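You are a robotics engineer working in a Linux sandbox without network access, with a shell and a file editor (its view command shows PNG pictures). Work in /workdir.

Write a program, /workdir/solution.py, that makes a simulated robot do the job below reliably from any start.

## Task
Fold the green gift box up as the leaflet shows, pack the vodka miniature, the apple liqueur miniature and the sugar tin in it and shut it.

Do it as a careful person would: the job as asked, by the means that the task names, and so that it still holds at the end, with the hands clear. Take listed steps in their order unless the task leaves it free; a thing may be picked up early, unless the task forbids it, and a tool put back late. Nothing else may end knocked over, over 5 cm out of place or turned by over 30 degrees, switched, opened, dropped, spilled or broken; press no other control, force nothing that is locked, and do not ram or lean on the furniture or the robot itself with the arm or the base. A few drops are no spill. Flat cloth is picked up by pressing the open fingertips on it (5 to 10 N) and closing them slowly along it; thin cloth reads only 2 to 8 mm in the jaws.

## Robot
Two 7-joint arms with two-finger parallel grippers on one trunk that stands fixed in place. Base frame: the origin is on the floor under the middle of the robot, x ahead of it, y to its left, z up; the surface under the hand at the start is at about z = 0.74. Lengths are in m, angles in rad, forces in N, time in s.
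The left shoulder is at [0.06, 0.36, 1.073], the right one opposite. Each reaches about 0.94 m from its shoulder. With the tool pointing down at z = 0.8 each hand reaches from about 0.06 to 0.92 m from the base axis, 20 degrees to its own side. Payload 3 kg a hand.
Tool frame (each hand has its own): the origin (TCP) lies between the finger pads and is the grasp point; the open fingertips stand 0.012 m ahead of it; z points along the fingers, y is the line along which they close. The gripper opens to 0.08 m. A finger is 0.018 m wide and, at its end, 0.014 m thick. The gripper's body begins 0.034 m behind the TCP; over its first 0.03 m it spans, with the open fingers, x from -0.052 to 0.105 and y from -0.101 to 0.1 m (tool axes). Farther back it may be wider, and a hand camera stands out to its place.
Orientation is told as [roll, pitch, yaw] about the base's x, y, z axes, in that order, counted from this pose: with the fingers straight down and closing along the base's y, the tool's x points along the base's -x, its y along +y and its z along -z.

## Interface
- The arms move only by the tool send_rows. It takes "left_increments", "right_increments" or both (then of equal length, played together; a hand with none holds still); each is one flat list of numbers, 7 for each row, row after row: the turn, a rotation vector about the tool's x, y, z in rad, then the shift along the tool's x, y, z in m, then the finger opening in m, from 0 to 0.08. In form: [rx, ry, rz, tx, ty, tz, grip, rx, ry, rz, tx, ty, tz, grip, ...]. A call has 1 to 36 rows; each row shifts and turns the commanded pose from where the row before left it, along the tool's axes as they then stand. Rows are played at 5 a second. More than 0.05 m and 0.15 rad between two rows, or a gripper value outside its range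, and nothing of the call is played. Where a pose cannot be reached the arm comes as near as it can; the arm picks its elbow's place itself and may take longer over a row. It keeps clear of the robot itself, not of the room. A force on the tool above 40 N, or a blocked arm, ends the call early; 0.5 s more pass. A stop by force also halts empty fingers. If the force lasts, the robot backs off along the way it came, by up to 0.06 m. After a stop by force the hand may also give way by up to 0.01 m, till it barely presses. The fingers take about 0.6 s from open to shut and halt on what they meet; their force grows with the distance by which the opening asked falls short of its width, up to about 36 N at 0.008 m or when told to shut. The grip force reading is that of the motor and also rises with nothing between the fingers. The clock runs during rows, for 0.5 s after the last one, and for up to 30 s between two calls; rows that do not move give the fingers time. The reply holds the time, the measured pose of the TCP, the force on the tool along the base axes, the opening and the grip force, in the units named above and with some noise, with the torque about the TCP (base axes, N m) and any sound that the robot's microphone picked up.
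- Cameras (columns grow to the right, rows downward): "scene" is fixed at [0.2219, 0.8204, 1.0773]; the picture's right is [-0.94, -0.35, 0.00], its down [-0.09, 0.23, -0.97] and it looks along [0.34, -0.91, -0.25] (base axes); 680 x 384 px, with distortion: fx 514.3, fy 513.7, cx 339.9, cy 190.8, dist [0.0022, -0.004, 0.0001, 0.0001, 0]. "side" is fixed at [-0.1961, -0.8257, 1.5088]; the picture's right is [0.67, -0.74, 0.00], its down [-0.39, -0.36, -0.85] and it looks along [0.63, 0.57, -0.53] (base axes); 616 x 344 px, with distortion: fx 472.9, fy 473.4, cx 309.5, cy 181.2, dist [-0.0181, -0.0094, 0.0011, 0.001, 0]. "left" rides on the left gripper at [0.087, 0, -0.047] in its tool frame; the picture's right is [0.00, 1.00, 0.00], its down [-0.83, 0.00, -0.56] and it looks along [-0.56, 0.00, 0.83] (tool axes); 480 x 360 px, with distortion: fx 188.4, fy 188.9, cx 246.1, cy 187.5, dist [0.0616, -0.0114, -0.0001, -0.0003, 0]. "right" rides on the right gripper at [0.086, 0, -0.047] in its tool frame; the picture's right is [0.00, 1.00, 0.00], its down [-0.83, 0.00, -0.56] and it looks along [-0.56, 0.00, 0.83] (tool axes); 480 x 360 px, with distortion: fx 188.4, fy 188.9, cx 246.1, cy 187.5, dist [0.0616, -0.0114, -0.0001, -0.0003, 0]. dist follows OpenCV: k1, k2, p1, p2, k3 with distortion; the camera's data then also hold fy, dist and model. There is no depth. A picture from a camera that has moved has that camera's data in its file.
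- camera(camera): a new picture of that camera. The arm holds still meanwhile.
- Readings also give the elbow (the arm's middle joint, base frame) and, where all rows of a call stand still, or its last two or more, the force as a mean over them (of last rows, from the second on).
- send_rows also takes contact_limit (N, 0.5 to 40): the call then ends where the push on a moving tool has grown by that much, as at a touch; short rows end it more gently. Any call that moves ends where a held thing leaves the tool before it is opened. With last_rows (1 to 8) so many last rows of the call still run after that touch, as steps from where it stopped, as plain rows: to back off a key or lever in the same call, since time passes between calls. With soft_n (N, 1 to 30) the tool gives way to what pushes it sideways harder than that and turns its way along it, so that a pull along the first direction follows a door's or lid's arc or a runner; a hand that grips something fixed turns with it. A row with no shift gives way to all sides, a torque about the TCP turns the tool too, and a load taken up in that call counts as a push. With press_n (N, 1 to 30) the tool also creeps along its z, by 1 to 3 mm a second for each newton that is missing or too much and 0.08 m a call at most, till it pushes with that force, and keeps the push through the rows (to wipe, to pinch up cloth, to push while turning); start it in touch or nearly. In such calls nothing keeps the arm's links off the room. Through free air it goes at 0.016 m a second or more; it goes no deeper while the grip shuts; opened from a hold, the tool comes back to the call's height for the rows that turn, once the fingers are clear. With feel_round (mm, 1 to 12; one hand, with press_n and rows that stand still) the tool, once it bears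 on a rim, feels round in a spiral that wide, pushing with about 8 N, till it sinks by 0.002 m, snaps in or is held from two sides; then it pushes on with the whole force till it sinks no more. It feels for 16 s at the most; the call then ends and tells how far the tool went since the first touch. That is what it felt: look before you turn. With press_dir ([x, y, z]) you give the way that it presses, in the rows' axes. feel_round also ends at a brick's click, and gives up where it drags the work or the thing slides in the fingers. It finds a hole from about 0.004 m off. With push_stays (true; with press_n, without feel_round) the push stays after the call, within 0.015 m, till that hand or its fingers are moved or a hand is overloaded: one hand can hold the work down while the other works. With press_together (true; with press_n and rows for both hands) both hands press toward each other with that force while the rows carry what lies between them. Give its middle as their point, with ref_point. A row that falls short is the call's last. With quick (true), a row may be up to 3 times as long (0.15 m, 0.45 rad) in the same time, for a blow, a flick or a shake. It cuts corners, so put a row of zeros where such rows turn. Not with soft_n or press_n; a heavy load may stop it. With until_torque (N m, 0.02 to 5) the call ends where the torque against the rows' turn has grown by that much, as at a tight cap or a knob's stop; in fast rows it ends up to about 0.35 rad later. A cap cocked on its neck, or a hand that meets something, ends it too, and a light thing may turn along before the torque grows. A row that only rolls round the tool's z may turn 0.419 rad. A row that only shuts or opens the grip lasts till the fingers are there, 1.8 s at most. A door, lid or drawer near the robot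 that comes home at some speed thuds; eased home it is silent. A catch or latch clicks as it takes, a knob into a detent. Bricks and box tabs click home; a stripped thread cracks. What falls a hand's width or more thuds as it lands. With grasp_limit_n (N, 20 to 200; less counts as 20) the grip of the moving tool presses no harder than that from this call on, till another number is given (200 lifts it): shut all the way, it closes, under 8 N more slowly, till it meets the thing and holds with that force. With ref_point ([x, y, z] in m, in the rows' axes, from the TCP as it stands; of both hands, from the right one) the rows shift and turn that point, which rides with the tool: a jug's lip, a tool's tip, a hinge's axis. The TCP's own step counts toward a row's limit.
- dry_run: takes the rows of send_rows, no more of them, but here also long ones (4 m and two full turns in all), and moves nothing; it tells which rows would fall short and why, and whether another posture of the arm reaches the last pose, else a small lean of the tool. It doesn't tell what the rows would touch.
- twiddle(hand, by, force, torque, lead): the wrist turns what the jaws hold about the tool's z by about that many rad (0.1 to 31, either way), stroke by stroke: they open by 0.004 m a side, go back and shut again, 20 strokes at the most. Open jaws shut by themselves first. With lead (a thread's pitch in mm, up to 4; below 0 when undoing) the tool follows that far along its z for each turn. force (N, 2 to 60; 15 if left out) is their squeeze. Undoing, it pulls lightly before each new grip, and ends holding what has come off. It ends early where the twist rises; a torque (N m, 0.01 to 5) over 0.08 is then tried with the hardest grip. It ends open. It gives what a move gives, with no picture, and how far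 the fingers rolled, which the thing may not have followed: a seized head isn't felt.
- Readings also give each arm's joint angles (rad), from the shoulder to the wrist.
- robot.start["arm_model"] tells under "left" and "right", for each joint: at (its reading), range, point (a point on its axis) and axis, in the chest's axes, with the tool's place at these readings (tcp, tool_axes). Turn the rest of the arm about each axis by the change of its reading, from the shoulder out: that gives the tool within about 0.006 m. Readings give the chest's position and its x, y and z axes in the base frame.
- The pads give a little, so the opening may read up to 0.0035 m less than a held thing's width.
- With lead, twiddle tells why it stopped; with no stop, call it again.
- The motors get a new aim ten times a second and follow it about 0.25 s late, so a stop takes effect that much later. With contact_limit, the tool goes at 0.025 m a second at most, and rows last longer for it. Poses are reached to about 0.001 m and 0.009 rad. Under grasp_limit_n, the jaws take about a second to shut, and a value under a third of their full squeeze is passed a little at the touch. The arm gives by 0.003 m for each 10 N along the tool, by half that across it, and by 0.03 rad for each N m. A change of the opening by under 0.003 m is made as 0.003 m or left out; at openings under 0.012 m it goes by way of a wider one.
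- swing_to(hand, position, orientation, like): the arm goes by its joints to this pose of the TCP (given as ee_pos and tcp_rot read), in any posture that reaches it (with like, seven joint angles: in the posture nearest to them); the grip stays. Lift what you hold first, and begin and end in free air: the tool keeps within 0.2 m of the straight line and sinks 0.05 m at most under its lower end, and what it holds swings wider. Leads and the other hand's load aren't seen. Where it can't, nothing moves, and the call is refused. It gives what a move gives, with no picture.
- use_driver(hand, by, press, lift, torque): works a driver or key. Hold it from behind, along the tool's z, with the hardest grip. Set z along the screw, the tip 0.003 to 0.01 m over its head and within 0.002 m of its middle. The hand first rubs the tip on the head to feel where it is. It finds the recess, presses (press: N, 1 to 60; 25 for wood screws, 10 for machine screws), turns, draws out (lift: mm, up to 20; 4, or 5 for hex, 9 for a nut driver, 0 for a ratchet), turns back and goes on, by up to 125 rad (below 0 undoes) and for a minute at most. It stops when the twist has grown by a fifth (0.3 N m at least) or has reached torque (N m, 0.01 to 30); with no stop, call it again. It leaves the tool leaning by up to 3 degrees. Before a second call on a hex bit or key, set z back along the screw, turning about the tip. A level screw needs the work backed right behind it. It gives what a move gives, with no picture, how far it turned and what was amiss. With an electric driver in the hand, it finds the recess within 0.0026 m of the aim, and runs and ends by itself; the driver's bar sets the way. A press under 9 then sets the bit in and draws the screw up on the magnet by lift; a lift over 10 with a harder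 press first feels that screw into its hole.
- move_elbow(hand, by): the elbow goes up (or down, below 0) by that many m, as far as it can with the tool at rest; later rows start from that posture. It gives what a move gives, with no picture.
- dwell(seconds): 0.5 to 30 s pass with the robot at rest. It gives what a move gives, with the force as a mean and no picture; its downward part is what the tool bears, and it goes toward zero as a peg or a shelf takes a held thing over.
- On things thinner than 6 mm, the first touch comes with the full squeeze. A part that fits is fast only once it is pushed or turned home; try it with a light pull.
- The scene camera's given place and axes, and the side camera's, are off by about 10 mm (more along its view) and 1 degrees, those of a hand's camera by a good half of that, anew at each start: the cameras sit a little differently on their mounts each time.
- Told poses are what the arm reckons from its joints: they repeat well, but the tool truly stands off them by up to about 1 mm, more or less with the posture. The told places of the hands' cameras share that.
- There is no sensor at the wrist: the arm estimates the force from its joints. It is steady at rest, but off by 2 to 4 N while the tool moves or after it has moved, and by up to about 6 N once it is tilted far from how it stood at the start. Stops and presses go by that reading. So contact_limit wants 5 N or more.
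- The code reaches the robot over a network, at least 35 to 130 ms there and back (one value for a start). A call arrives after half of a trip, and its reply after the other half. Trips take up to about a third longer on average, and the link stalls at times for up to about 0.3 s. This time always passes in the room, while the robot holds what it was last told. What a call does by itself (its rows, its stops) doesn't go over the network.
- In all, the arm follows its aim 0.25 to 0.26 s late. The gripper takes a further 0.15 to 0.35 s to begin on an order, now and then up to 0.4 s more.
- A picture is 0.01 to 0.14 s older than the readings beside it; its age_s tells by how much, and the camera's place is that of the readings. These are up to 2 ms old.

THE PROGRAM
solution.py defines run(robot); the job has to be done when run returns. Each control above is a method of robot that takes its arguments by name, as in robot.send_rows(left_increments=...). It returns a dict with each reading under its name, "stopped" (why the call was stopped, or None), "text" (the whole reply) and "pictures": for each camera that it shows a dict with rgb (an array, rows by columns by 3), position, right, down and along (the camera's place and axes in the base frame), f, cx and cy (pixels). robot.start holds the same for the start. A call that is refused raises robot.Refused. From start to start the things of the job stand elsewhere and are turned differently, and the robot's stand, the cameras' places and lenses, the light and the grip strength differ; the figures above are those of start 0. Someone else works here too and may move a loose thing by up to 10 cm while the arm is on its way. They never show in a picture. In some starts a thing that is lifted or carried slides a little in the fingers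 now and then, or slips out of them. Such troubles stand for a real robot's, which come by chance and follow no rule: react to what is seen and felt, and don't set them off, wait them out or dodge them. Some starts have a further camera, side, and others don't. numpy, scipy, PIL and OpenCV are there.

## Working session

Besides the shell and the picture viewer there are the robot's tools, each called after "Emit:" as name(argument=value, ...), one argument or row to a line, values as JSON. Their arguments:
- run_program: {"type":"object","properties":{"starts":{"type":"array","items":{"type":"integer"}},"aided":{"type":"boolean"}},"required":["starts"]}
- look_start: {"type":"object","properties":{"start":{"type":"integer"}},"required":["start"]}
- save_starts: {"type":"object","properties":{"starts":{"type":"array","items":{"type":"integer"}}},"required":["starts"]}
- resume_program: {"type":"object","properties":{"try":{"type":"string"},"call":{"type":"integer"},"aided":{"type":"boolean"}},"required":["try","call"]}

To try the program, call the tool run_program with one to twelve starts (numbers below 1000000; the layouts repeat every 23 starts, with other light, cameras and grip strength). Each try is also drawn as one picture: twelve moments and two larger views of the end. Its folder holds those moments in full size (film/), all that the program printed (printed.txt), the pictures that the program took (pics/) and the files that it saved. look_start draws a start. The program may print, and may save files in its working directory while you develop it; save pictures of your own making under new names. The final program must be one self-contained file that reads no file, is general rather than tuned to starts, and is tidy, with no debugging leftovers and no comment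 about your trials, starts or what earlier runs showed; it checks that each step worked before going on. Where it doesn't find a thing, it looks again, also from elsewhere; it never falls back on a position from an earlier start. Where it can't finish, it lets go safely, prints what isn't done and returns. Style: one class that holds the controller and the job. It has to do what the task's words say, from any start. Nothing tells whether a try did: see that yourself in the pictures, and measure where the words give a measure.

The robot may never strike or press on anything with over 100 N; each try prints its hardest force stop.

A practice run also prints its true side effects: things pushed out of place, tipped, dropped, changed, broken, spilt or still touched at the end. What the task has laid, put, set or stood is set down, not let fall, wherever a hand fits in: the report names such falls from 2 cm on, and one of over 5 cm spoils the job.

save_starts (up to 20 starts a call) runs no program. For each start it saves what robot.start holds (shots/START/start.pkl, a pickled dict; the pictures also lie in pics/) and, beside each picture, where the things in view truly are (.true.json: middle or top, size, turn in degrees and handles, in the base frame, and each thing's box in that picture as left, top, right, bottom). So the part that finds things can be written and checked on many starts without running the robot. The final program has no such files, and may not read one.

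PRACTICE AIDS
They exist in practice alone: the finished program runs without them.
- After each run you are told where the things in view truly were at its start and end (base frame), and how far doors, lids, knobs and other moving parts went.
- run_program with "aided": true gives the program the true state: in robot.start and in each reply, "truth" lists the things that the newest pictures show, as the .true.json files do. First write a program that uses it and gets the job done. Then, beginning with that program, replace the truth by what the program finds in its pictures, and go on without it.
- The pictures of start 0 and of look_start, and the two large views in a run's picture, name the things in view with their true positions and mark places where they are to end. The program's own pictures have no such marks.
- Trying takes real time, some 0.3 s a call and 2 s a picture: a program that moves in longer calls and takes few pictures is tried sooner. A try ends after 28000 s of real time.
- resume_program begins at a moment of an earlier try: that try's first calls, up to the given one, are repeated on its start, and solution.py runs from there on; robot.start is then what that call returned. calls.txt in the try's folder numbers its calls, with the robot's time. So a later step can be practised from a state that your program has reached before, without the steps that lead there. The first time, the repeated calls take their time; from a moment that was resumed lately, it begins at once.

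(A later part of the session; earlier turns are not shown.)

View /workdir/v/m.png

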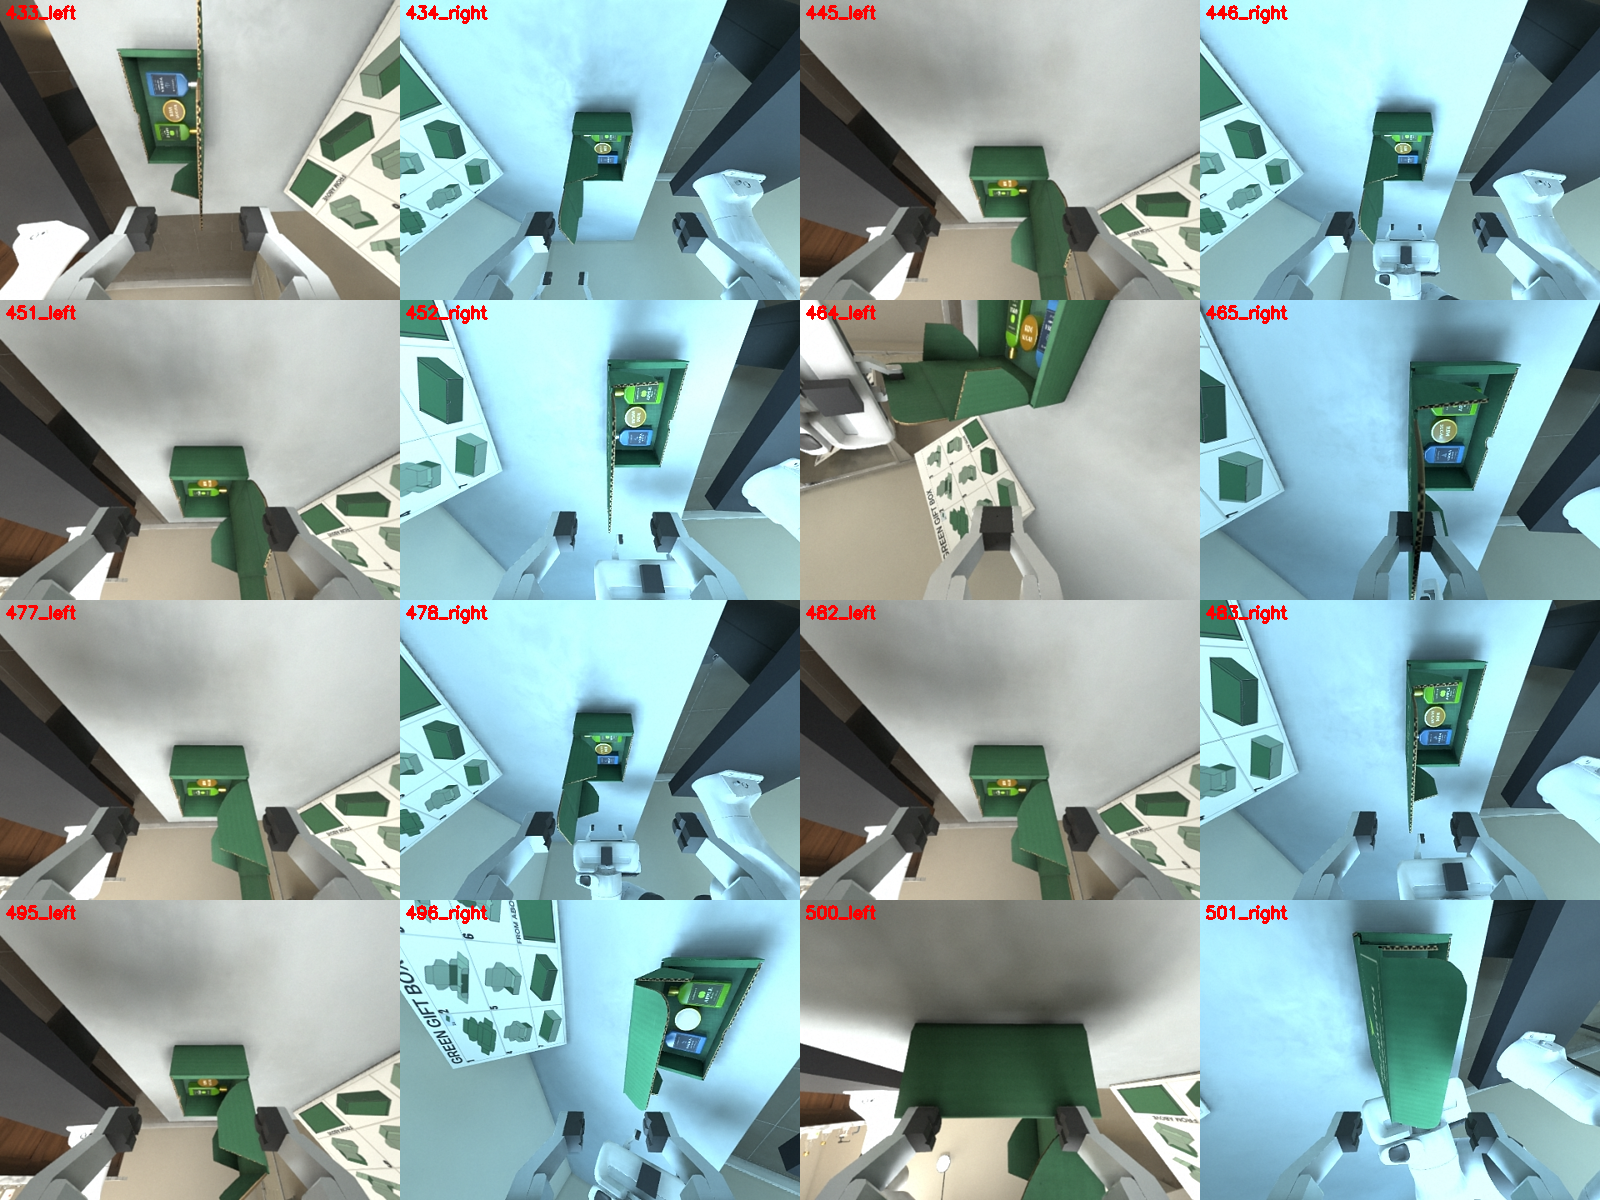

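```bash
cd /workdir; wc -l dev/main.py dev/vis.py; sed -n 1,420p dev/main.py
```

```text
  823 dev/main.py
  629 dev/vis.py
 1452 total


# ---------------------------------------------------------------------- hand poses in the box's frame

def watching(side):
    return pose((side * 225, -10, 170), outward(side, 18))


def corner(side, x, y, z):
    """The shut fingers, leaning outward, with the inner edge of their tips at this place."""
    return pose((side * x, y, z), outward(side, 25), (-9, 0, 12))


def front_grip(side, x, z=51.5):
    return pose((side * x, -61.6, z), outward(side))


def front_edge(side, x, angle, radius, below):
    """Jaws 44 mm apart, with the back of one fingertip this far below the front wall's middle plane."""
    c, s = polar(angle)
    return pose((side * x, -61.6 - radius * c - below * s, 1.5 + radius * s - below * c), outward(side), (0, -side * 36, 12))


def ear_grip(wall, ear, lean, out=0.0):
    grip = pose((-100, 97.6, 43.5), rx(-lean) @ ALONG, (0, 0, out))
    return hinge((0, 61.6, 1.5), rx(wall)) @ hinge((-100, 0, 1.5), ry(ear - 90)) @ grip


def on_inner_wall(wall, top, along):
    """A point on the outside of the inner wall, with the outer wall and both top creases at these angles."""
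    inner = polar(wall + 2 * top)
    return (103.4, 1.5) + 62.9 * polar(wall) + 6.8 * polar(wall + top) + along * inner + 1.5 * np.array([inner[1], -inner[0]])


KEPT = 0.6  # the share of a fold that a crease keeps once it has been held for some seconds
LOOKOUTS = ((420, 230, 380, 14), (470, 190, 340, 0), (560, 320, 340, 20), (440, 420, 340, 25))


def rows_between(A, B):
    return max(apart(A, B) / 45, np.linalg.norm(twist(A, B)) / 0.135)


class Trouble(Exception):
    pass


class GiftBox:
    def __init__(self, robot):
        self.robot = robot
        self.state = dict(robot.start)
        self.aim = {h: self.measured(h) for h in HANDS}
        self.jaws = {h: 80.0 for h in HANDS}
        self.holding = {}
        self.clicks = self.setbacks = 0
        self.shape, self.loose = {}, []
        self.table = self.leaflet = None
        self.whites, self.gifts = {}, {}

    @property
    def box(self):
        return on_table(*(self.shape[k] for k in PLACE))

    # ------------------------------------------------------------------ control

    def call(self, control, **args):
        try:
            reply = getattr(self.robot, control)(**args)
        except self.robot.Refused as refusal:
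            raise Trouble(str(refusal))
        self.state.update(reply)
        self.clicks += reply.get('text', '').count('click')
        return reply

    def measured(self, hand):
        axes = Rotation.from_euler('xyz', self.state[hand + '_tcp_rot']).as_matrix() @ DOWN
        return pose(np.array(self.state[hand + '_ee_pos']) * 1e3, axes)

    def width(self, hand):
        return self.state[hand + '_grip_width'] * 1e3

    def local(self, hand):
        return inverse(self.box) @ self.aim[hand]

    def play(self, ways, jaws=None, speed=200.0, **options):
        """Takes the hands through their poses (base frame) together, easing in and out."""
        count = max(len(way) for way in ways.values())
        ways = {h: [self.aim[h]] + way + way[-1:] * (count - len(way)) for h, way in ways.items()}
        widths = {h: np.broadcast_to((jaws or {}).get(h, self.jaws[h]), count) for h in ways}
        length = [max(rows_between(w[i], w[i + 1]) for w in ways.values()) for i in range(count)]
        rows = []
        for i in range(count):
            before, after, marks = sum(length[:i]), sum(length[i + 1:]), [0.0]
            while len(marks) == 1 or marks[-1] < length[i] - 1e-9:
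                starting = np.sqrt(0.44 * (before + marks[-1])) + 0.16
                ending = max(np.sqrt(0.44 * (length[i] - marks[-1] + after)) - 0.22, 0.06)
                marks.append(marks[-1] + min(speed / 225, 1.0, starting, ending))
            rows += [{h: (eased(h, blend(w[i], w[i + 1], m / marks[-1])), widths[h][i]) for h, w in ways.items()} for m in marks[1:]]
        while rows:
            rows = rows[self.send(rows[:36], **options):]

    def send(self, rows, **options):
        """Plays one call's rows and returns how many of them are done. A row on the way may fall short, the last one hardly."""
        args = {h + '_increments': [] for h in rows[0]}
        for row in rows:
            for h, (T, width) in row.items():
                T = blend(self.aim[h], T, 1.1 / max(rows_between(self.aim[h], T), 1.1))
                step = self.aim[h][:3, :3].T @ (T[:3, 3] - self.aim[h][:3, 3])
                args[h + '_increments'] += [float(v) for v in (*twist(self.aim[h], T), *step / 1e3, width / 1e3)]
                self.aim[h], self.jaws[h] = T, width
        reply = self.call('send_rows', **args, **options)
        why, short = reply['stopped'], re.search(r'out of reach.*?row (\d+)', reply['text'])
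        for h in HANDS:  # an arm that stays further off its aim than its load explains goes on from where it is
            if why or short or apart(self.measured(h), self.aim[h], 100) > 5 + 0.7 * np.linalg.norm(self.state[h + '_ft_force']):
                self.aim[h] = self.measured(h)
        if why:
            brushed = re.search(r'row (\d+) \((\w+) hand\).*left the tool', why)
            if not brushed or brushed[2] in self.holding:
                raise Trouble(why)
            return max(int(brushed[1]) - 1, 1)
        if short and int(short[1]) < len(rows):
            return int(short[1])
        if any(apart(self.measured(h), T) > 15 for h, (T, _) in rows[-1].items()):
            raise Trouble('a pose was out of reach')
        return len(rows)

    def move(self, hand, *way, jaws=None, speed=200.0):
        """Takes one hand through poses given in the box's frame."""
        self.play({hand: [self.box @ T for T in way] or [self.aim[hand]]}, {} if jaws is None else {hand: jaws}, speed)

    def swing(self, hand, T):
        """Goes to a pose in free air. The elbow turns away from the other arm, or up if the hand is to lie flat.
        A large change of posture is made in stages, so that the hand keeps to the straight line."""
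        start, joints = self.aim[hand], np.array(self.state[hand + '_joint angles'])
        elbow_out = (-0.8, 1.1, 1.15, 2.3, -1.35, 0.65, 0.9 - np.radians(inward_yaw(hand, T)))
        change = (elbow_out if T[2, 2] < -0.6 else (-1.5, 0.3, 1.4, 2.5, 1.1, 0.8, -1.0)) - joints
        for share in (1 / 3, 2 / 3, 1) if abs(change[4]) > 1.6 else (1,):
            via = eased(hand, blend(start, T, share))
            rpy = Rotation.from_matrix(via[:3, :3] @ DOWN).as_euler('xyz')
            try:
                reply = self.call('swing_to', hand=hand, position=(via[:3, 3] / 1e3).tolist(), orientation=rpy.tolist(),
                                  like=(joints + share * change).tolist())
            except Trouble:
                return self.play({hand: [T]})
            if reply['stopped']:
                raise Trouble(reply['stopped'])
            self.aim[hand] = via

    def fly(self, hand, T):
        """Rises above everything on the table and swings to a pose up there."""
        if self.aim[hand][2, 3] < TABLE + 320:
            self.play({hand: [raised(self.aim[hand], TABLE + 330)]})
        self.swing(hand, raised(T, TABLE + 330))

    def come_in(self, side, T, jaws=None):
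        """Steps aside from the box, turns the hand there and comes back from that side to a pose in free air."""
        hand, here, aside = hand_of(side), self.local(hand_of(side)), (side * 290, np.clip(T[1, 3], -10, 80))
        self.move(hand, raised(here, 150), pose((side * 290, np.clip(here[1, 3], -10, 80), max(here[2, 3], 170)), here[:3, :3]))
        self.swing(hand, self.box @ pose((*aside, max(T[2, 3], 170)), T[:3, :3]))
        self.move(hand, raised(T, 150), T, jaws=jaws)

    def pinch(self, hand, name, thickness=3.0):
        self.move(hand, jaws=0)
        self.holding[hand] = name
        self.check_grip(hand, thickness)

    def check_grip(self, hand, thickness):
        if abs(self.width(hand) - thickness) > 1.5 + thickness / 10:
            raise Trouble(f'the {self.holding[hand]} is not between the fingers')

    def touch_down(self, hand, T):
        """Goes slowly to a pose, or as far as the first touch."""
        with suppress(Trouble):
            self.play({hand: [T]}, speed=25, contact_limit=12.0)

    def let_go(self, hand, width=30.0, rise=0.0):
        self.holding.pop(hand, None)
        self.play({hand: [self.aim[hand]]}, {hand: width})
        if rise:
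            self.play({hand: [shift(z=rise) @ self.aim[hand]]})

    def wait(self, seconds):
        why = self.call('dwell', seconds=float(seconds))['stopped']
        if why:
            raise Trouble(why)

    def back_off(self):
        """Sets down what the hands carry, lets go of everything and draws them out of the work."""
        self.aim = {h: self.measured(h) for h in HANDS}
        for hand in HANDS[::-1]:
            if self.holding.get(hand) in GIFTS and self.width(hand) > 15:
                self.touch_down(hand, shift(z=TABLE + 15 - self.aim[hand][2, 3]) @ self.aim[hand])
            with suppress(Trouble):
                if self.width(hand) > self.jaws[hand] + 1 or hand in self.holding:
                    self.let_go(hand, min(self.width(hand) + 20, 80))
                if self.aim[hand][2, 3] < TABLE + 260:
                    out = self.aim[hand] @ shift(z=-60)
                    self.play({hand: [out, raised(out, TABLE + 150)]}, speed=120)

    # ------------------------------------------------------------------ looking

    def views(self, *hands):
        pictures = {h: self.call('camera', camera=h)['pictures'][h] for h in hands or HANDS}
        return [make_view(h, picture, {g: (self.measured(g), self.width(g)) for g in HANDS}) for h, picture in pictures.items()]

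    def overview(self, number=0):
        """Looks at the whole table with both hands, from another place after each setback."""
        x, y, z, lean = LOOKOUTS[(number + self.setbacks) % len(LOOKOUTS)]
        for side in sorted(SIDES, key=lambda side: -side * self.aim[hand_of(side)][1, 3]):
            self.fly(hand_of(side), pose((x, -side * y, TABLE + z), ry(lean) @ DOWN))
        if min(self.jaws.values()) < 80:
            self.play({h: [self.aim[h]] for h in HANDS}, dict.fromkeys(HANDS, 80))
        return self.views()

    def look(self, *changed, views=None):
        """Brings the box's place and creases up to date. Returns how far the box has moved."""
        self.loose += [name for name in changed if name not in self.loose]
        result, before = track(views or self.views(), self.shape, self.loose, changed), self.box
        if result.share < 0.4:
            raise Trouble('the box is not clearly seen')
        self.shape = result.shape
        return apart(before, self.box, 100)

    def angle(self, name):
        return self.shape.get(name, 0.0)

    def panel(self, name, **angles):
        """A panel's pose in the box's frame, with some creases at other angles than they have now."""
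        return panel_poses({**self.shape, **angles})[name]

    def hover(self, poses, jaws=None):
        """Brings the hands to poses near the box, and follows it if it is no longer where it was."""
        for _ in range(3):
            self.play({h: [self.box @ T] for h, T in poses.items()}, jaws)
            if self.look() < 12:
                return
        raise Trouble('the box does not stay in its place')

    def watch(self, *changed):
        for side in SIDES:
            if hand_of(side) not in self.holding:
                self.come_in(side, shift(z=110 if side > 0 and 'lid' in changed else 0) @ watching(side), jaws=80)
        try:
            self.look(*changed)
        except Trouble:
            self.look(*changed, views=self.overview())
            raise

    def spot(self, name, views, z=0.0):
        found = find_gift(GIFTS[name], views, self.shape, self.table, self.whites, z)
        if found is not None:
            self.gifts[name] = found
        return found is not None

    def seek(self, name):
        if not any(self.spot(name, self.overview(number)) for number in range(len(LOOKOUTS))):
            raise Trouble(f'the {name} is nowhere to be seen')

    def survey(self):
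        """Finds everything on the table, and calibrates both hand cameras on the flat blank."""
        views = self.overview() + self.overview(1)
        shape = search_box(views, {})
        hub = (placed(shape)[0] @ HUB)[:3, 3]
        for x, y, z, yaw, lean in ((-70, 150, 150, 0, 0), (0, 190, 130, 90, 15), (0, 110, 70, 90, 0)):
            self.play({hand_of(side): [pose(hub + (x, -side * y, z), rz(side * yaw) @ ry(-lean) @ DOWN)] for side in SIDES})
            views += self.views()
        self.shape, share, _ = calibrate(views, shape)
        if share < 0.65:
            raise Trouble('the blank is not clearly seen')
        self.table = find_table(views[:2], self.shape)
        self.whites = {h: table_colour([view for view in views if view['name'] == h], self.shape, self.table) for h in HANDS}
        self.leaflet = find_leaflet(views[:4], self.shape, self.whites)
        for name in GIFTS:
            if not self.spot(name, views[:4]):
                self.seek(name)

    # ------------------------------------------------------------------ laying the blank out

    def hub(self):
        return np.array([*(self.box @ HUB)[:2, 3], self.shape['yaw']])

    def drag_to(self, goal):
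        """Slides and turns the flat blank under one fingertip corner of each hand."""
        def fingers(place, z):
            return {hand_of(side): on_table(*place) @ pose((side * 100, 0, z), outward(side, 4) @ rx(4), (9, 14, 12)) for side in SIDES}

        for _ in range(12):
            start = self.hub()
            to_go = np.r_[goal[:2] - start[:2], wrap(goal[2] - start[2])]
            if np.linalg.norm(to_go[:2]) < 7 and abs(to_go[2]) < 2.5:
                return
            stroke = to_go / max(np.ceil(abs(to_go[2]) / 36), 1)
            first = np.r_[start[:2], -90 - stroke[2] / 2]
            for hand, T in fingers(first, 90).items():
                if self.aim[hand][2, 3] > TABLE + 150:
                    self.fly(hand, T)
            self.play({h: [shift(z=60) @ T, T] for h, T in fingers(first, 8).items()}, dict.fromkeys(HANDS, 0))
            self.play({h: [T] for h, T in fingers(first, -1).items()}, speed=15)
            self.play({h: [fingers(first + s * stroke, -1)[h] for s in steps(0.2, 1, 0.2)] for h in HANDS}, speed=80)
            self.play({h: [shift(z=20) @ self.aim[h], T] for h, T in fingers((*(first + stroke)[:2], -90), 90).items()})
            x, y, _ = moved(on_table(*start + stroke), -HUB[:3, 3])
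            self.shape.update(x=x, y=y, yaw=wrap(start[2] + stroke[2]))
            self.look()
        raise Trouble('the blank does not follow the fingers')

    def lay_out(self):
        route, in_the_way = plan_route(self.hub(), self.table, self.leaflet, self.gifts)
        swept = np.concatenate([moved(on_table(*place) @ inverse(HUB), at_height(RIM_POINT[::4], 0)) for place in along_route(route)])
        for name in in_the_way:
            self.seek(name)
            self.put_aside(name, swept, 95)
        if in_the_way:
            self.look(views=self.overview())
        for place in route[1:]:
            self.drag_to(place)

    # ------------------------------------------------------------------ folding

    def crease(self, name, least, wanted, overbend, bent_along=()):
        """Overbends a crease, further each time, until it stays at `least` degrees or more."""
        target = wanted / KEPT
        for _ in range(4):
            if self.angle(name) >= least:
                return
            overbend(min(target, 166))
            self.shape[name] = wanted
            self.look(name, *bent_along)
            if self.angle(name) > least - 12:
                target += (wanted - self.angle(name)) / KEPT
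        if self.angle(name) < least - 3:
            raise Trouble(f'the {name} does not stay folded')

    def pry_front(self):
        """Pushes the front wall's edge up by friction, with a fingertip of the other hand behind the blank as a stop."""
        def stop(y, z):
            return pose((-side * 130, y, z), rx(-1.6) @ outward(-side), (0, side * 39, 12))

        side = -1 if self.shape['y'] > 70 and self.shape['x'] > 445 else 1
        hand, holder = hand_of(side), hand_of(-side)
        x = next(x for x in range(-70, 300, 5) if np.linalg.norm((moved(self.box, (side * x, -268, 0)) - SHOULDERS[holder])[:2]) > 125)
        edge = partial(front_edge, side, x, below=0.5)
        self.hover({holder: stop(125, 70), hand: shift(x=side * 70, z=55) @ edge(0, 70)}, {holder: 78, hand: 44})
        self.play({holder: [self.box @ stop(125, 8)], hand: [self.box @ shift(z=z) @ edge(0, 70) for z in (40, 4)]})
        self.move(holder, stop(124.5, 2), stop(121.8, 0.6), stop(121.8, -3.5), speed=10)
        self.move(hand, edge(0, 66), edge(0, 58.5), speed=10)
        self.move(hand, *[edge(a, 58.5) for a in steps(3, 62, 4)], speed=20)
        self.wait(4)
        self.move(hand, edge(35, 95))
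        self.stand_back()

    def overbend_front(self, target):
        def press(z):
            return pose((-50, 140, z), outward(-1, 4) @ rx(-3), (9, -54, 12))

        def behind(angle):
            if angle >= 90:
                return shift(y=1.6) @ front_edge(1, 40, angle, 50, 1.5)
            return shift(y=1.6, z=-np.interp(angle, (40, 90), (11, 12.7))) @ front_edge(1, 40, angle, 62.7, 1.5)

        ready = front_edge(1, 40, 0, 70, -4.5)
        self.play({'left': [self.box @ press(z) for z in (90, 8)], 'right': [self.box @ shift(z=z) @ ready for z in (100, 10)]}, {'left': 80, 'right': 44})
        self.move('left', press(-4), speed=15)
        self.move('right', ready, *[behind(a) for a in steps(15, target + 4, 7)], speed=60)
        self.wait(10)
        self.move('right', *[behind(a) for a in steps(target - 5, 70, 12)], speed=120)
        self.stand_back()

    def stand_back(self):
        self.play({hand_of(side): [raised(self.aim[hand_of(side)], TABLE + 110), self.box @ watching(side)] for side in SIDES})

    def raise_front(self):
        self.watch('front')
        if self.angle('front') < 12:
            self.pry_front()
            self.look('front')
            if self.angle('front') < 12:
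                raise Trouble('the front wall did not come up')
        self.crease('front', 86.5, 91, self.overbend_front, [hand + ' front ear' for hand in HANDS])

    def hold_front(self, side, x=25.0):
        hand = hand_of(side)
        self.move(hand, front_grip(side, 225, 160))
        self.hover({hand: front_grip(side, x, 125)}, {hand: 40})
        self.move(hand, front_grip(side, x))
        self.pinch(hand, 'front wall')
        self.shape['front'] = 90

    def leave_front(self, side):
        self.let_go(hand_of(side))
        self.move(hand_of(side), shift(z=80) @ self.local(hand_of(side)), front_grip(side, 225, 160), watching(side), jaws=[30, 80, 80])

    def get_under(self, side, edge, y, lift):
        """Tips the blank up by its front wall and puts the other hand's fingertips under a panel's edge."""
        hand, holder = hand_of(side), hand_of(-side)
        rest = self.local(holder)
        self.play({hand: [self.box @ corner(side, edge + 25, y, 110)], holder: [self.box @ shift(z=lift) @ rest]}, {hand: 0})
        self.move(hand, corner(side, edge + 12, y, 22), corner(side, edge - 8.5, y, 22), speed=120)
        self.move(holder, rest, speed=80)

    def overbend_back_ear(self, side, target):
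        def at(angle):
            x, z = (100, 1.5) + 46 * polar(angle - 2)
            return corner(side, x, 88, z)

        hand, start = hand_of(side), self.angle(hand_of(side) + ' back ear')
        if start < 50:
            self.get_under(side, 157.5, 88, 80)
        else:
            self.move(hand, corner(side, 170, 88, 100), corner(side, 170, 88, 25), jaws=0)
        self.move(hand, *[at(a) for a in steps(30, target, 12)], speed=90)
        self.wait(7)
        self.move(hand, *[at(a) for a in steps(135, 65, 18)], corner(side, 140, 88, 100), watching(side))

    def overbend_front_ear(self, side, target):
        def at(angle, z=42.0):
            c, s = polar(angle)
            x, y = (100, -62.3) + np.interp(angle, (90, 140), (34, 46)) * polar(angle) + (1.5 + 14 * abs(c)) * np.array([s, -c])
            return corner(side, x, y, z)

        hand = hand_of(side)
        self.move(hand, at(-50, 100), at(-50), jaws=0)
```

```bash
cd /workdir; sed -n 420,823p dev/main.py
```

```text
        self.move(hand, at(-50, 100), at(-50), jaws=0)
        self.move(hand, *[at(a) for a in steps(-40, target, 12)], speed=90)
        self.wait(7)
        self.move(hand, *[at(a) for a in steps(135, 65, 18)], at(65, 100), watching(side))

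    def fold_ears(self, side):
        hand = hand_of(side)
        self.watch(hand + ' back ear', hand + ' front ear')
        self.hold_front(-side)
        self.look()
        self.crease(hand + ' back ear', 82, 88, partial(self.overbend_back_ear, side))
        self.crease(hand + ' front ear', 82, 88, partial(self.overbend_front_ear, side))
        if side > 0:
            self.start_side(side)
        self.leave_front(-side)

    def start_side(self, side):
        """Bends a side far enough for a finger to get behind it."""
        def at(angle):
            x, z = (103.4, 1.5) + 112 * polar(angle)
            return corner(side, x, -5, z)

        hand, wall = hand_of(side), hand_of(side) + ' wall'
        if self.angle(wall) < 18:
            self.get_under(side, 234, -5, 58)
            self.move(hand, *[at(a) for a in steps(16, 64, 8)], speed=90)
            self.wait(3)
            self.move(hand, *[at(a) for a in steps(56, 32, 8)], corner(side, 235, -5, 70), corner(side, 235, -5, 140), watching(side))
            self.shape.update({wall: 27, hand + ' top': 8})
            self.look(wall, hand + ' top')
        if self.angle(wall) < 18:
            raise Trouble(f'the {wall} did not come up')

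    def raise_back(self):
        """Raises the back wall by its left ear, in two grips, and keeps hold of it."""
        def swing_up(start, end, lean):
            self.move('left', ear_grip(start, ear, lean, 50), ear_grip(start, ear, lean), jaws=30)
            self.pinch('left', 'back ear')
            self.move('left', *[ear_grip(a, np.interp(a - start, (0, 25), (ear, 65)), lean) for a in steps(start + 5, end, 6)], speed=90)

        ear, end = self.angle('left back ear'), 89
        self.come_in(-1, ear_grip(self.angle('back'), ear, 35 if self.angle('back') < 18 else 60, 90), jaws=30)
        if self.angle('back') < 18:
            swing_up(self.angle('back'), 60, 35)
            self.wait(5)
            self.move('left', *[ear_grip(a, np.interp(a, (30, 45), (ear, 65)), 35) for a in steps(55, 28, 5)], speed=90)
            self.let_go('left')
            self.move('left', ear_grip(28, ear, 35, 50))
            self.shape['back'] = 25
            self.look('back')
            if self.angle('back') < 18:
                raise Trouble('the back wall did not come up')
        swing_up(self.angle('back'), end, 60)
        self.leave_front(1)
        self.shape.update({'back': 88, 'left back ear': 65})
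        for _ in range(3):
            self.look('back')
            if self.angle('back') > 86.5:
                return
            end += min(89 - self.angle('back'), 10)
            self.move('left', ear_grip(end, 65, 60), speed=40)
        raise Trouble('the back wall does not stand upright')

    def roll_side(self, side):
        """Rolls a side up and over its ears."""
        def finger(x, z, width, lean, back=0.0):
            return pose((side * x, 0, z), ry(side * lean) @ ALONG, (0, side * (width / 2 + back), 12))

        def push(wall, top):
            x, z = on_inner_wall(wall, top, 43)
            return finger(max(x, on_inner_wall(wall, top, 61)[0]), z, 44, 12, 14)

        def shove(x):
            return finger(x, 44, -80, 40)

        hand = hand_of(side)
        if self.angle(hand + ' wall') < 38:
            self.come_in(side, finger(245, 42, 44, 12, 14), jaws=44)
            self.move(hand, *[push(*a) for a in ((20, 2), (30, 2), (42, 4), (55, 6), (70, 10), (84, 15), (88, 25), (90, 35), (90, 45))], speed=65)
            tops = steps(50, 80, 5)
        else:  # a side that has sprung back stays curled, so the outer finger has to lead
            self.come_in(side, shove(210), jaws=80)
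            self.move(hand, shove(106), speed=50)
            tops = steps(65, 80, 5)
        self.shape.update({hand + ' wall': 50, hand + ' top': 50, hand + ' inner': 55})
        points = [on_inner_wall(90, top, 29 + (top - 45) / 5) for top in tops]
        self.move(hand, *[finger(x, z, 109 - x, np.interp(top, (55, 80), (12, 0))) for top, (x, z) in zip(tops, points)],
                  jaws=[109 - x for x, _ in points], speed=20)
        self.latch_side(side)

    def latch_side(self, side):
        """Squeezes and rocks a rolled side. Leaning outward lifts its tabs off the floor, leaning inward drives them into their slots."""
        def squeeze(lean, z=37.0):
            return pose((side * 98.5, 0, z), ry(side * lean) @ ALONG)

        hand = hand_of(side)
        self.move(hand, shift(x=-side * 4) @ squeeze(-9), jaws=30, speed=60)
        self.move(hand, jaws=0)
        for _ in range(8):
            self.move(hand, squeeze(-9), squeeze(1))
            if self.width(hand) < 9.6:
                break
        for _ in range(4):
            self.move(hand, squeeze(-14))
            if self.clicks < 2:
                self.move(hand, jaws=15)
                self.move(hand, squeeze(-10, 29), speed=20)
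            if self.clicks >= 2:
                break
            self.move(hand, squeeze(-5))
            self.move(hand, jaws=0)
        else:
            raise Trouble(f'the tabs of the {hand} side did not click home')
        self.let_go(hand, 40, 65)
        self.move(hand, shift(x=side * 60) @ squeeze(0, 142))

    def roll_right_side(self):
        self.watch('back', 'right wall', 'right top', 'right inner')
        self.hold_front(1, 70)
        self.look()
        self.raise_back()
        self.roll_side(1)
        self.move('left', *[hinge((-100, 61.6, 0), rz(a)) @ self.local('left') for a in (7, 15)], speed=90)
        self.let_go('left', 20)
        self.move('left', pose((-108, -3, 85), ALONG), pose((-150, -3, 125), ALONG))

    def roll_left_side(self):
        self.watch('left back ear', 'left wall', 'left top', 'left inner')
        self.hold_front(1, 70)
        self.look()
        self.start_side(-1)
        self.roll_side(-1)
        self.leave_front(1)

    def close_side(self, hand, roll):
        """A side is closed for good once both its tabs have been heard to click."""
        if self.clicks < 2:
            roll()
        fixed = {hand + ' wall': 90, hand + ' top': 82, hand + ' inner': 98, hand + ' back ear': 90, hand + ' front ear': 90}
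        self.shape.update({'left back ear': 86, **fixed})
        self.loose = [name for name in self.loose if name not in fixed]

    # ------------------------------------------------------------------ packing

    def card(self):
        poses = placed(self.shape)[RIM_PANEL]
        return np.einsum('nij,nj->ni', poses[:, :3, :2], RIM_POINT) + poses[:, :3, 3]

    def best_grip(self, name, leaning):
        """The hand and the grip, in the gift's frame, that keep clear of everything with the least turn; first, by how much they fail to."""
        thing = self.gifts[name]
        others = [moved(T, GIFTS[other].form.solid) for other, T in self.gifts.items() if other != name]
        obstacles = np.concatenate([self.card(), moved(self.leaflet, TENT), *others])
        hand, options = 'left' if thing[1, 3] > self.shape['y'] else 'right', []
        for upright in GIFTS[name].form.grips:
            for roll, pitch in product((0, -14, 14), (0, -20, 20)) if leaning else [(0, 0)]:
                grip = shift(z=abs(roll) / 2) @ upright @ pose((0, 0, 0), rx(roll) @ ry(pitch))
                way = [shift(z=z) @ thing @ grip for z in (0, 70, 160, 310)]
                fault = max(max(6 - clearance(T, 64, obstacles), strain(hand, T)) for T in way)
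                options.append((fault, abs(roll) + abs(pitch) + 10 * way[0][0, 0], hand, grip))
        fault, _, hand, grip = min(options, key=lambda option: option[:2])
        return fault, hand, grip

    def pick(self, name, leaning=False):
        """Takes a gift off the table. Returns the hand and the gift's pose in it."""
        fault, hand, grip = self.best_grip(name, leaning)
        if fault > 20:
            raise Trouble(f'there is no room for a hand at the {name}')
        idle = 1 if hand == 'left' else -1
        self.fly(hand_of(idle), pose((500, self.shape['y'] - idle * 420, 0), rz(60 * idle) @ DOWN))
        self.fly(hand, self.gifts[name] @ grip)
        for height in (180, 70, 45, 110, 70):
            expected, target = self.gifts[name], self.gifts[name] @ grip
            above = shift(z=height) @ target
            self.play({hand: [raised(above, self.aim[hand][2, 3]), above]}, {hand: 80})
            seen = self.spot(name, self.views(hand))
            grip = min(grip, hinge(grip[:3, 3], rz(180)) @ grip, key=lambda other: apart(target, self.gifts[name] @ other, 50))
            if apart(target, self.gifts[name] @ grip, 50) > 35:
                raise Trouble(f'the {name} is no longer where it was')
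            if seen and height < 120 and apart(expected, self.gifts[name], 50) < 8:
                break
        else:
            raise Trouble(f'the {name} is not clearly seen')
        self.play({hand: [shift(z=z) @ self.gifts[name] @ grip for z in (35, 0)]}, {hand: 64}, speed=80)
        self.pinch(hand, name, GIFTS[name].form.width)
        self.play({hand: [shift(z=35) @ self.aim[hand]]})
        return hand, inverse(grip)

    def in_hand(self, hand, held):
        """Where the gift lies in the hand now, since it may have slid or tipped between the pads."""
        name = self.holding[hand]
        found = fit_gift(GIFTS[name], self.views(hand), self.shape, self.whites,
                         lambda x, z, pitch: self.measured(hand) @ pose((x, 0, z), ry(pitch)) @ held, [(0, 0, 0)], (2, 2, 4))
        return held if found is None else inverse(self.measured(hand)) @ found

    def set_down(self, hand, held, place, axes, lowest):
        """Lowers the gift until it touches down with its middle over a place, lets go and rises."""
        form = GIFTS[self.holding[hand]].form
        bottom = moved(pose((0, 0, 0), axes) @ held, form.solid)[:, 2].min()
        down = raised(pose(place - (*(axes @ held[:3, 3])[:2], bottom), axes), lowest)
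        self.play({hand: [raised(down, self.aim[hand][2, 3]), shift(z=26) @ down]})
        self.check_grip(hand, form.width)
        self.touch_down(hand, down)
        self.let_go(hand, self.width(hand) + 9)
        out = self.aim[hand] @ shift(z=-30)
        self.play({hand: [out, shift(z=70) @ out]})

    def put_aside(self, name, keep_off, distance):
        """Lays a gift on the nearest free part of the table that is this far from some points."""
        hand, held = self.pick(name, leaning=True)
        thing = self.gifts[name]
        spots = moved(self.table, [(x, y, 0) for x in range(70, 560, 10) for y in range(45, 1200, 10)])
        others = [T[:3, 3] for other, T in self.gifts.items() if other != name]
        reach = np.linalg.norm((spots - SHOULDERS[hand])[:, :2], axis=1)
        faults = [least - cKDTree(np.array(points)[:, :2]).query(spots[:, :2])[0]
                  for points, least in ((keep_off, distance), (moved(self.leaflet, TENT), 120), (others, 115))]
        fault = np.maximum(np.max(faults + [340 - reach, reach - 680], axis=0), 0)
        spot = spots[np.argmin(20 * fault + np.linalg.norm(spots - thing[:3, 3], axis=1))]
        axes = rz(-yaw_of(self.aim[hand] @ pose((0, 0, 0), DOWN))) @ self.aim[hand][:3, :3]
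        self.play({hand: [pose((*spot[:2], self.aim[hand][2, 3]), self.aim[hand][:3, :3])]})
        self.set_down(hand, self.in_hand(hand, held), spot, axes, TABLE + inverse(held)[2, 3])
        if not self.spot(name, self.views(hand)):
            raise Trouble(f'the {name} is not where it was laid')

    def in_box(self, name):
        return moved(inverse(self.box) @ self.gifts[name], GIFTS[name].form.solid)

    def packed(self, name):
        return (np.abs(self.in_box(name)[:, :2]) < (102, 68)).all()

    def free_slot(self, name):
        """Which of the three places side by side in the box the other gifts leave most free."""
        x, y, _ = np.concatenate([self.in_box(other) for other in GIFTS if other != name]).T
        return min(GIFTS[name].slots, key=lambda slot: np.sum((np.abs(x - 50 * slot) < 23) & (np.abs(y) < 60)))

    def pack(self, name):
        self.seek(name)
        self.look()
        if self.packed(name):
            return
        if self.best_grip(name, False)[0] > 0:
            self.put_aside(name, self.card(), 135)
        hand, held = self.pick(name)
        slot, here = self.free_slot(name), self.local(hand)
        out = np.sign(here[0, 3]) * 275
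        axes = ry(-12 * slot) @ ALONG
        detour = [pose((out, here[1, 3], here[2, 3]), here[:3, :3]), pose((out, 0, here[2, 3]), here[:3, :3])]
        self.move(hand, *detour, pose((out, -15, here[2, 3]), ALONG), pose((0.7 * out, -15, 105), ALONG), pose((0.5 * out, -15, 108), axes))
        self.look()
        held = self.in_hand(hand, held)
        self.set_down(hand, held, moved(self.box, (50 * slot, 3 * abs(slot), 4)), self.box[:3, :3] @ axes, TABLE + (26 if slot else 36))
        self.move(hand, pose((50 * slot, -15, 150), ALONG), jaws=80)
        if not self.spot(name, self.views(hand), 3) or not self.packed(name):
            raise Trouble(f'the {name} is not seen in the box')

    # ------------------------------------------------------------------ shutting

    def tuck_grip(self, side, out=0.0, **angles):
        return self.panel('tuck', **angles) @ pose((side * 30, 286 + out, 1.5), rx(-90) @ outward(side))

    def hold_tuck(self, side):
        hand = hand_of(side)
        self.come_in(side, self.tuck_grip(side, 75), jaws=50)
        if self.look() > 12:
            raise Trouble('the box is no longer where it was')
        self.move(hand, self.tuck_grip(side, 50), self.tuck_grip(side))
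        self.pinch(hand, 'tuck flap')

    def overbend_wing(self, side, target):
        def at(angle):
            place = self.panel(hand + ' wing', **{hand + ' wing': angle}) @ shift(side * 128, 192)
            return pose(place[:3, 3] - place[:3, 2] * (np.abs(place[:3, 2] @ axes[:, :2]) @ (9, 14)), axes, (0, 0, 12))

        hand, axes = hand_of(side), rz(-side * 15) @ ry(side * 60) @ ALONG
        self.come_in(side, shift(x=side * 70, z=40) @ at(-25), jaws=0)
        self.move(hand, shift(x=side * 45) @ at(-25), at(-25))
        self.move(hand, *[at(a) for a in steps(-15, target, 12)], speed=90)
        self.wait(7)
        self.move(hand, *[at(a) for a in steps(140, 65, 18)], shift(x=side * 110, z=60) @ at(65))

    def fold_wing(self, side):
        wing, holder = hand_of(side) + ' wing', hand_of(-side)
        self.watch(wing, 'lid')
        self.hold_tuck(-side)
        self.crease(wing, 76, 91, partial(self.overbend_wing, side))
        self.let_go(holder, 40, 70)

    def hold_wall(self):
        down = pose((-105, 0, 66), outward(-1, 38), (-3, 0, 12))
        self.move('left', shift(x=-40, z=40) @ down, shift(x=-10, z=15) @ down, shift(z=4) @ down, jaws=70)
        self.move('left', shift(z=-7) @ down, speed=15)

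    def leave_wall(self):
        self.move('left', self.local('left') @ shift(z=-60), watching(-1))

    def overbend_tuck(self, target):
        """Bends the tuck flap in the jaws. The lid leans back meanwhile, so that the hand clears the front wall."""
        def at(angle, out=0.0):
            return self.tuck_grip(1, out, lid=np.interp(angle, (65, 100), (self.angle('lid'), -10)), tuck=min(angle, 100))

        self.hold_tuck(1)
        self.hold_wall()
        self.move('right', *[at(a) for a in steps(self.angle('tuck'), target, 8)], speed=120)
        self.wait(7)
        self.move('right', *[at(a) for a in steps(target - 8, 58, 8)])
        self.let_go('right', 40)
        self.move('right', at(58, 50), shift(z=60) @ at(30, 50))
        self.leave_wall()

    def open_lid(self):
        """Pushes a lid that has sprung back upright again, by the edge of its tuck flap."""
        def at(lid):
            return pose(moved(self.panel('tuck', lid=lid), (20, 300, 1.5)), rx(15) @ outward(1), (0, -14, 0))

        first = shift(y=-18) @ at(self.angle('lid'))
        self.hold_wall()
        self.move('right', shift(x=200, z=50) @ first, shift(z=50) @ first, first, jaws=0)
        self.move('right', *[at(a) for a in steps(self.angle('lid'), -14, 8)], speed=60)
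        self.wait(7)
        self.move('right', shift(y=-30) @ at(-14), shift(y=-30, z=60) @ at(-14))
        self.leave_wall()
        self.shape['lid'] = 0
        self.watch('lid', 'tuck')
        if self.angle('lid') > 20:
            raise Trouble('the lid does not stand open')

    def on_lid(self, lid, tilt, width, reach=49.0):
        """The rear fingertip on the lid this far from its crease, and the hand tilted forward from square to it."""
        return self.panel('lid', lid=lid) @ pose((0, 124.6 + reach, 0), rx(180 + tilt) @ outward(1), (0, -width / 2, 12))

    def tuck_in(self):
        """Takes the lid down by its corner, wedged between the fingertips, and steers the tuck flap in behind the front wall."""
        def wedge(lid):
            tuck = 111 - (111 - self.angle('tuck')) * np.interp(lid, (self.angle('lid'), 56), (1, 0)) ** 1.5
            front = moved(self.panel('tuck', lid=lid, tuck=tuck), (0, 287, 0))
            depth = moved(inverse(self.panel('lid', lid=lid)), front)[2] - 1
            tilt = np.degrees(np.arcsin(depth / 70)) + self.angle('back') + lid - 180
            return pose(front, rx(max(tilt, -20)) @ outward(1), (0, 35, 12))

        self.hold_wall()
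        self.move('right', raised(self.local('right'), 270), shift(z=45) @ wedge(self.angle('lid')), jaws=70)
        if self.look() > 12:
            raise Trouble('the box is no longer where it was')
        entered = 157 - self.angle('back')
        self.move('right', *[wedge(a) for a in steps(self.angle('lid'), entered, 5)], speed=70)
        self.shape.update({'lid': 40, 'tuck': 62})
        handover = ((2, 26, 73), (5, 16, 76), (8, 6, 80), (11, -1, 80))
        self.move('right', *[self.on_lid(entered + more, tilt, width) for more, tilt, width in handover], jaws=[width for *_, width in handover], speed=120)
        self.move('right', *[self.on_lid(a, -1, 80) for a in steps(entered + 11, entered + 22, 4)], speed=40)
        self.wait(5)
        self.play({'right': [shift(z=50) @ self.aim['right']]})
        self.leave_wall()

    def shut_lid(self):
        self.watch('lid', 'tuck')
        if self.angle('lid') < 66:
            if self.angle('lid') > 20:
                self.open_lid()
            self.crease('tuck', 42, 60, self.overbend_tuck, ['lid'])
            self.tuck_in()
            self.shape.update({'back': 91, 'lid': 89, 'tuck': 90})
            self.watch('lid', 'tuck')
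        if self.angle('lid') < 66:
            raise Trouble('the tuck flap did not go in')
        self.move('right', shift(z=70) @ self.on_lid(80, 6, 0, 92), self.on_lid(self.angle('lid') - 6, 6, 0, 92), jaws=0)
        self.move('right', self.on_lid(182.5 - self.angle('back'), 6, 0, 92), speed=20)
        self.wait(5)
        self.play({'right': [shift(z=120) @ self.aim['right']]})
        self.wait(5)
        self.watch('lid')
        if self.angle('back') + self.angle('lid') < 175:
            raise Trouble('the lid does not stay shut')

    # ------------------------------------------------------------------ the job

    def agenda(self):
        return [('find the things', self.survey), ('lay the blank out', self.lay_out), ('raise the front wall', self.raise_front),
                *[(f'fold the {hand_of(side)} ears in', partial(self.fold_ears, side)) for side in (1, -1)],
                ('raise the back and close the right side', partial(self.close_side, 'right', self.roll_right_side)),
                ('close the left side', partial(self.close_side, 'left', self.roll_left_side)),
                *[(f'pack the {name}', partial(self.pack, name)) for name in GIFTS],
                *[(f'bend the {hand_of(side)} wing', partial(self.fold_wing, side)) for side in (1, -1)], ('shut the lid', self.shut_lid)]

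    def attempt(self, what, step):
        self.clicks = self.setbacks = 0
        while self.setbacks < 6:
            try:
                step()
                return True
            except (Trouble, ValueError, cv2.error) as trouble:
                print(f'Could not {what}: {trouble}')
                self.setbacks += 1
                self.back_off()
        return False

    def run(self):
        todo = self.agenda()
        while todo and self.attempt(*todo[0]):
            todo.pop(0)
        print('Not done: ' + '; '.join(what for what, _ in todo) if todo else 'The box is folded, packed and shut.')


def run(robot):
    GiftBox(robot).run()
```

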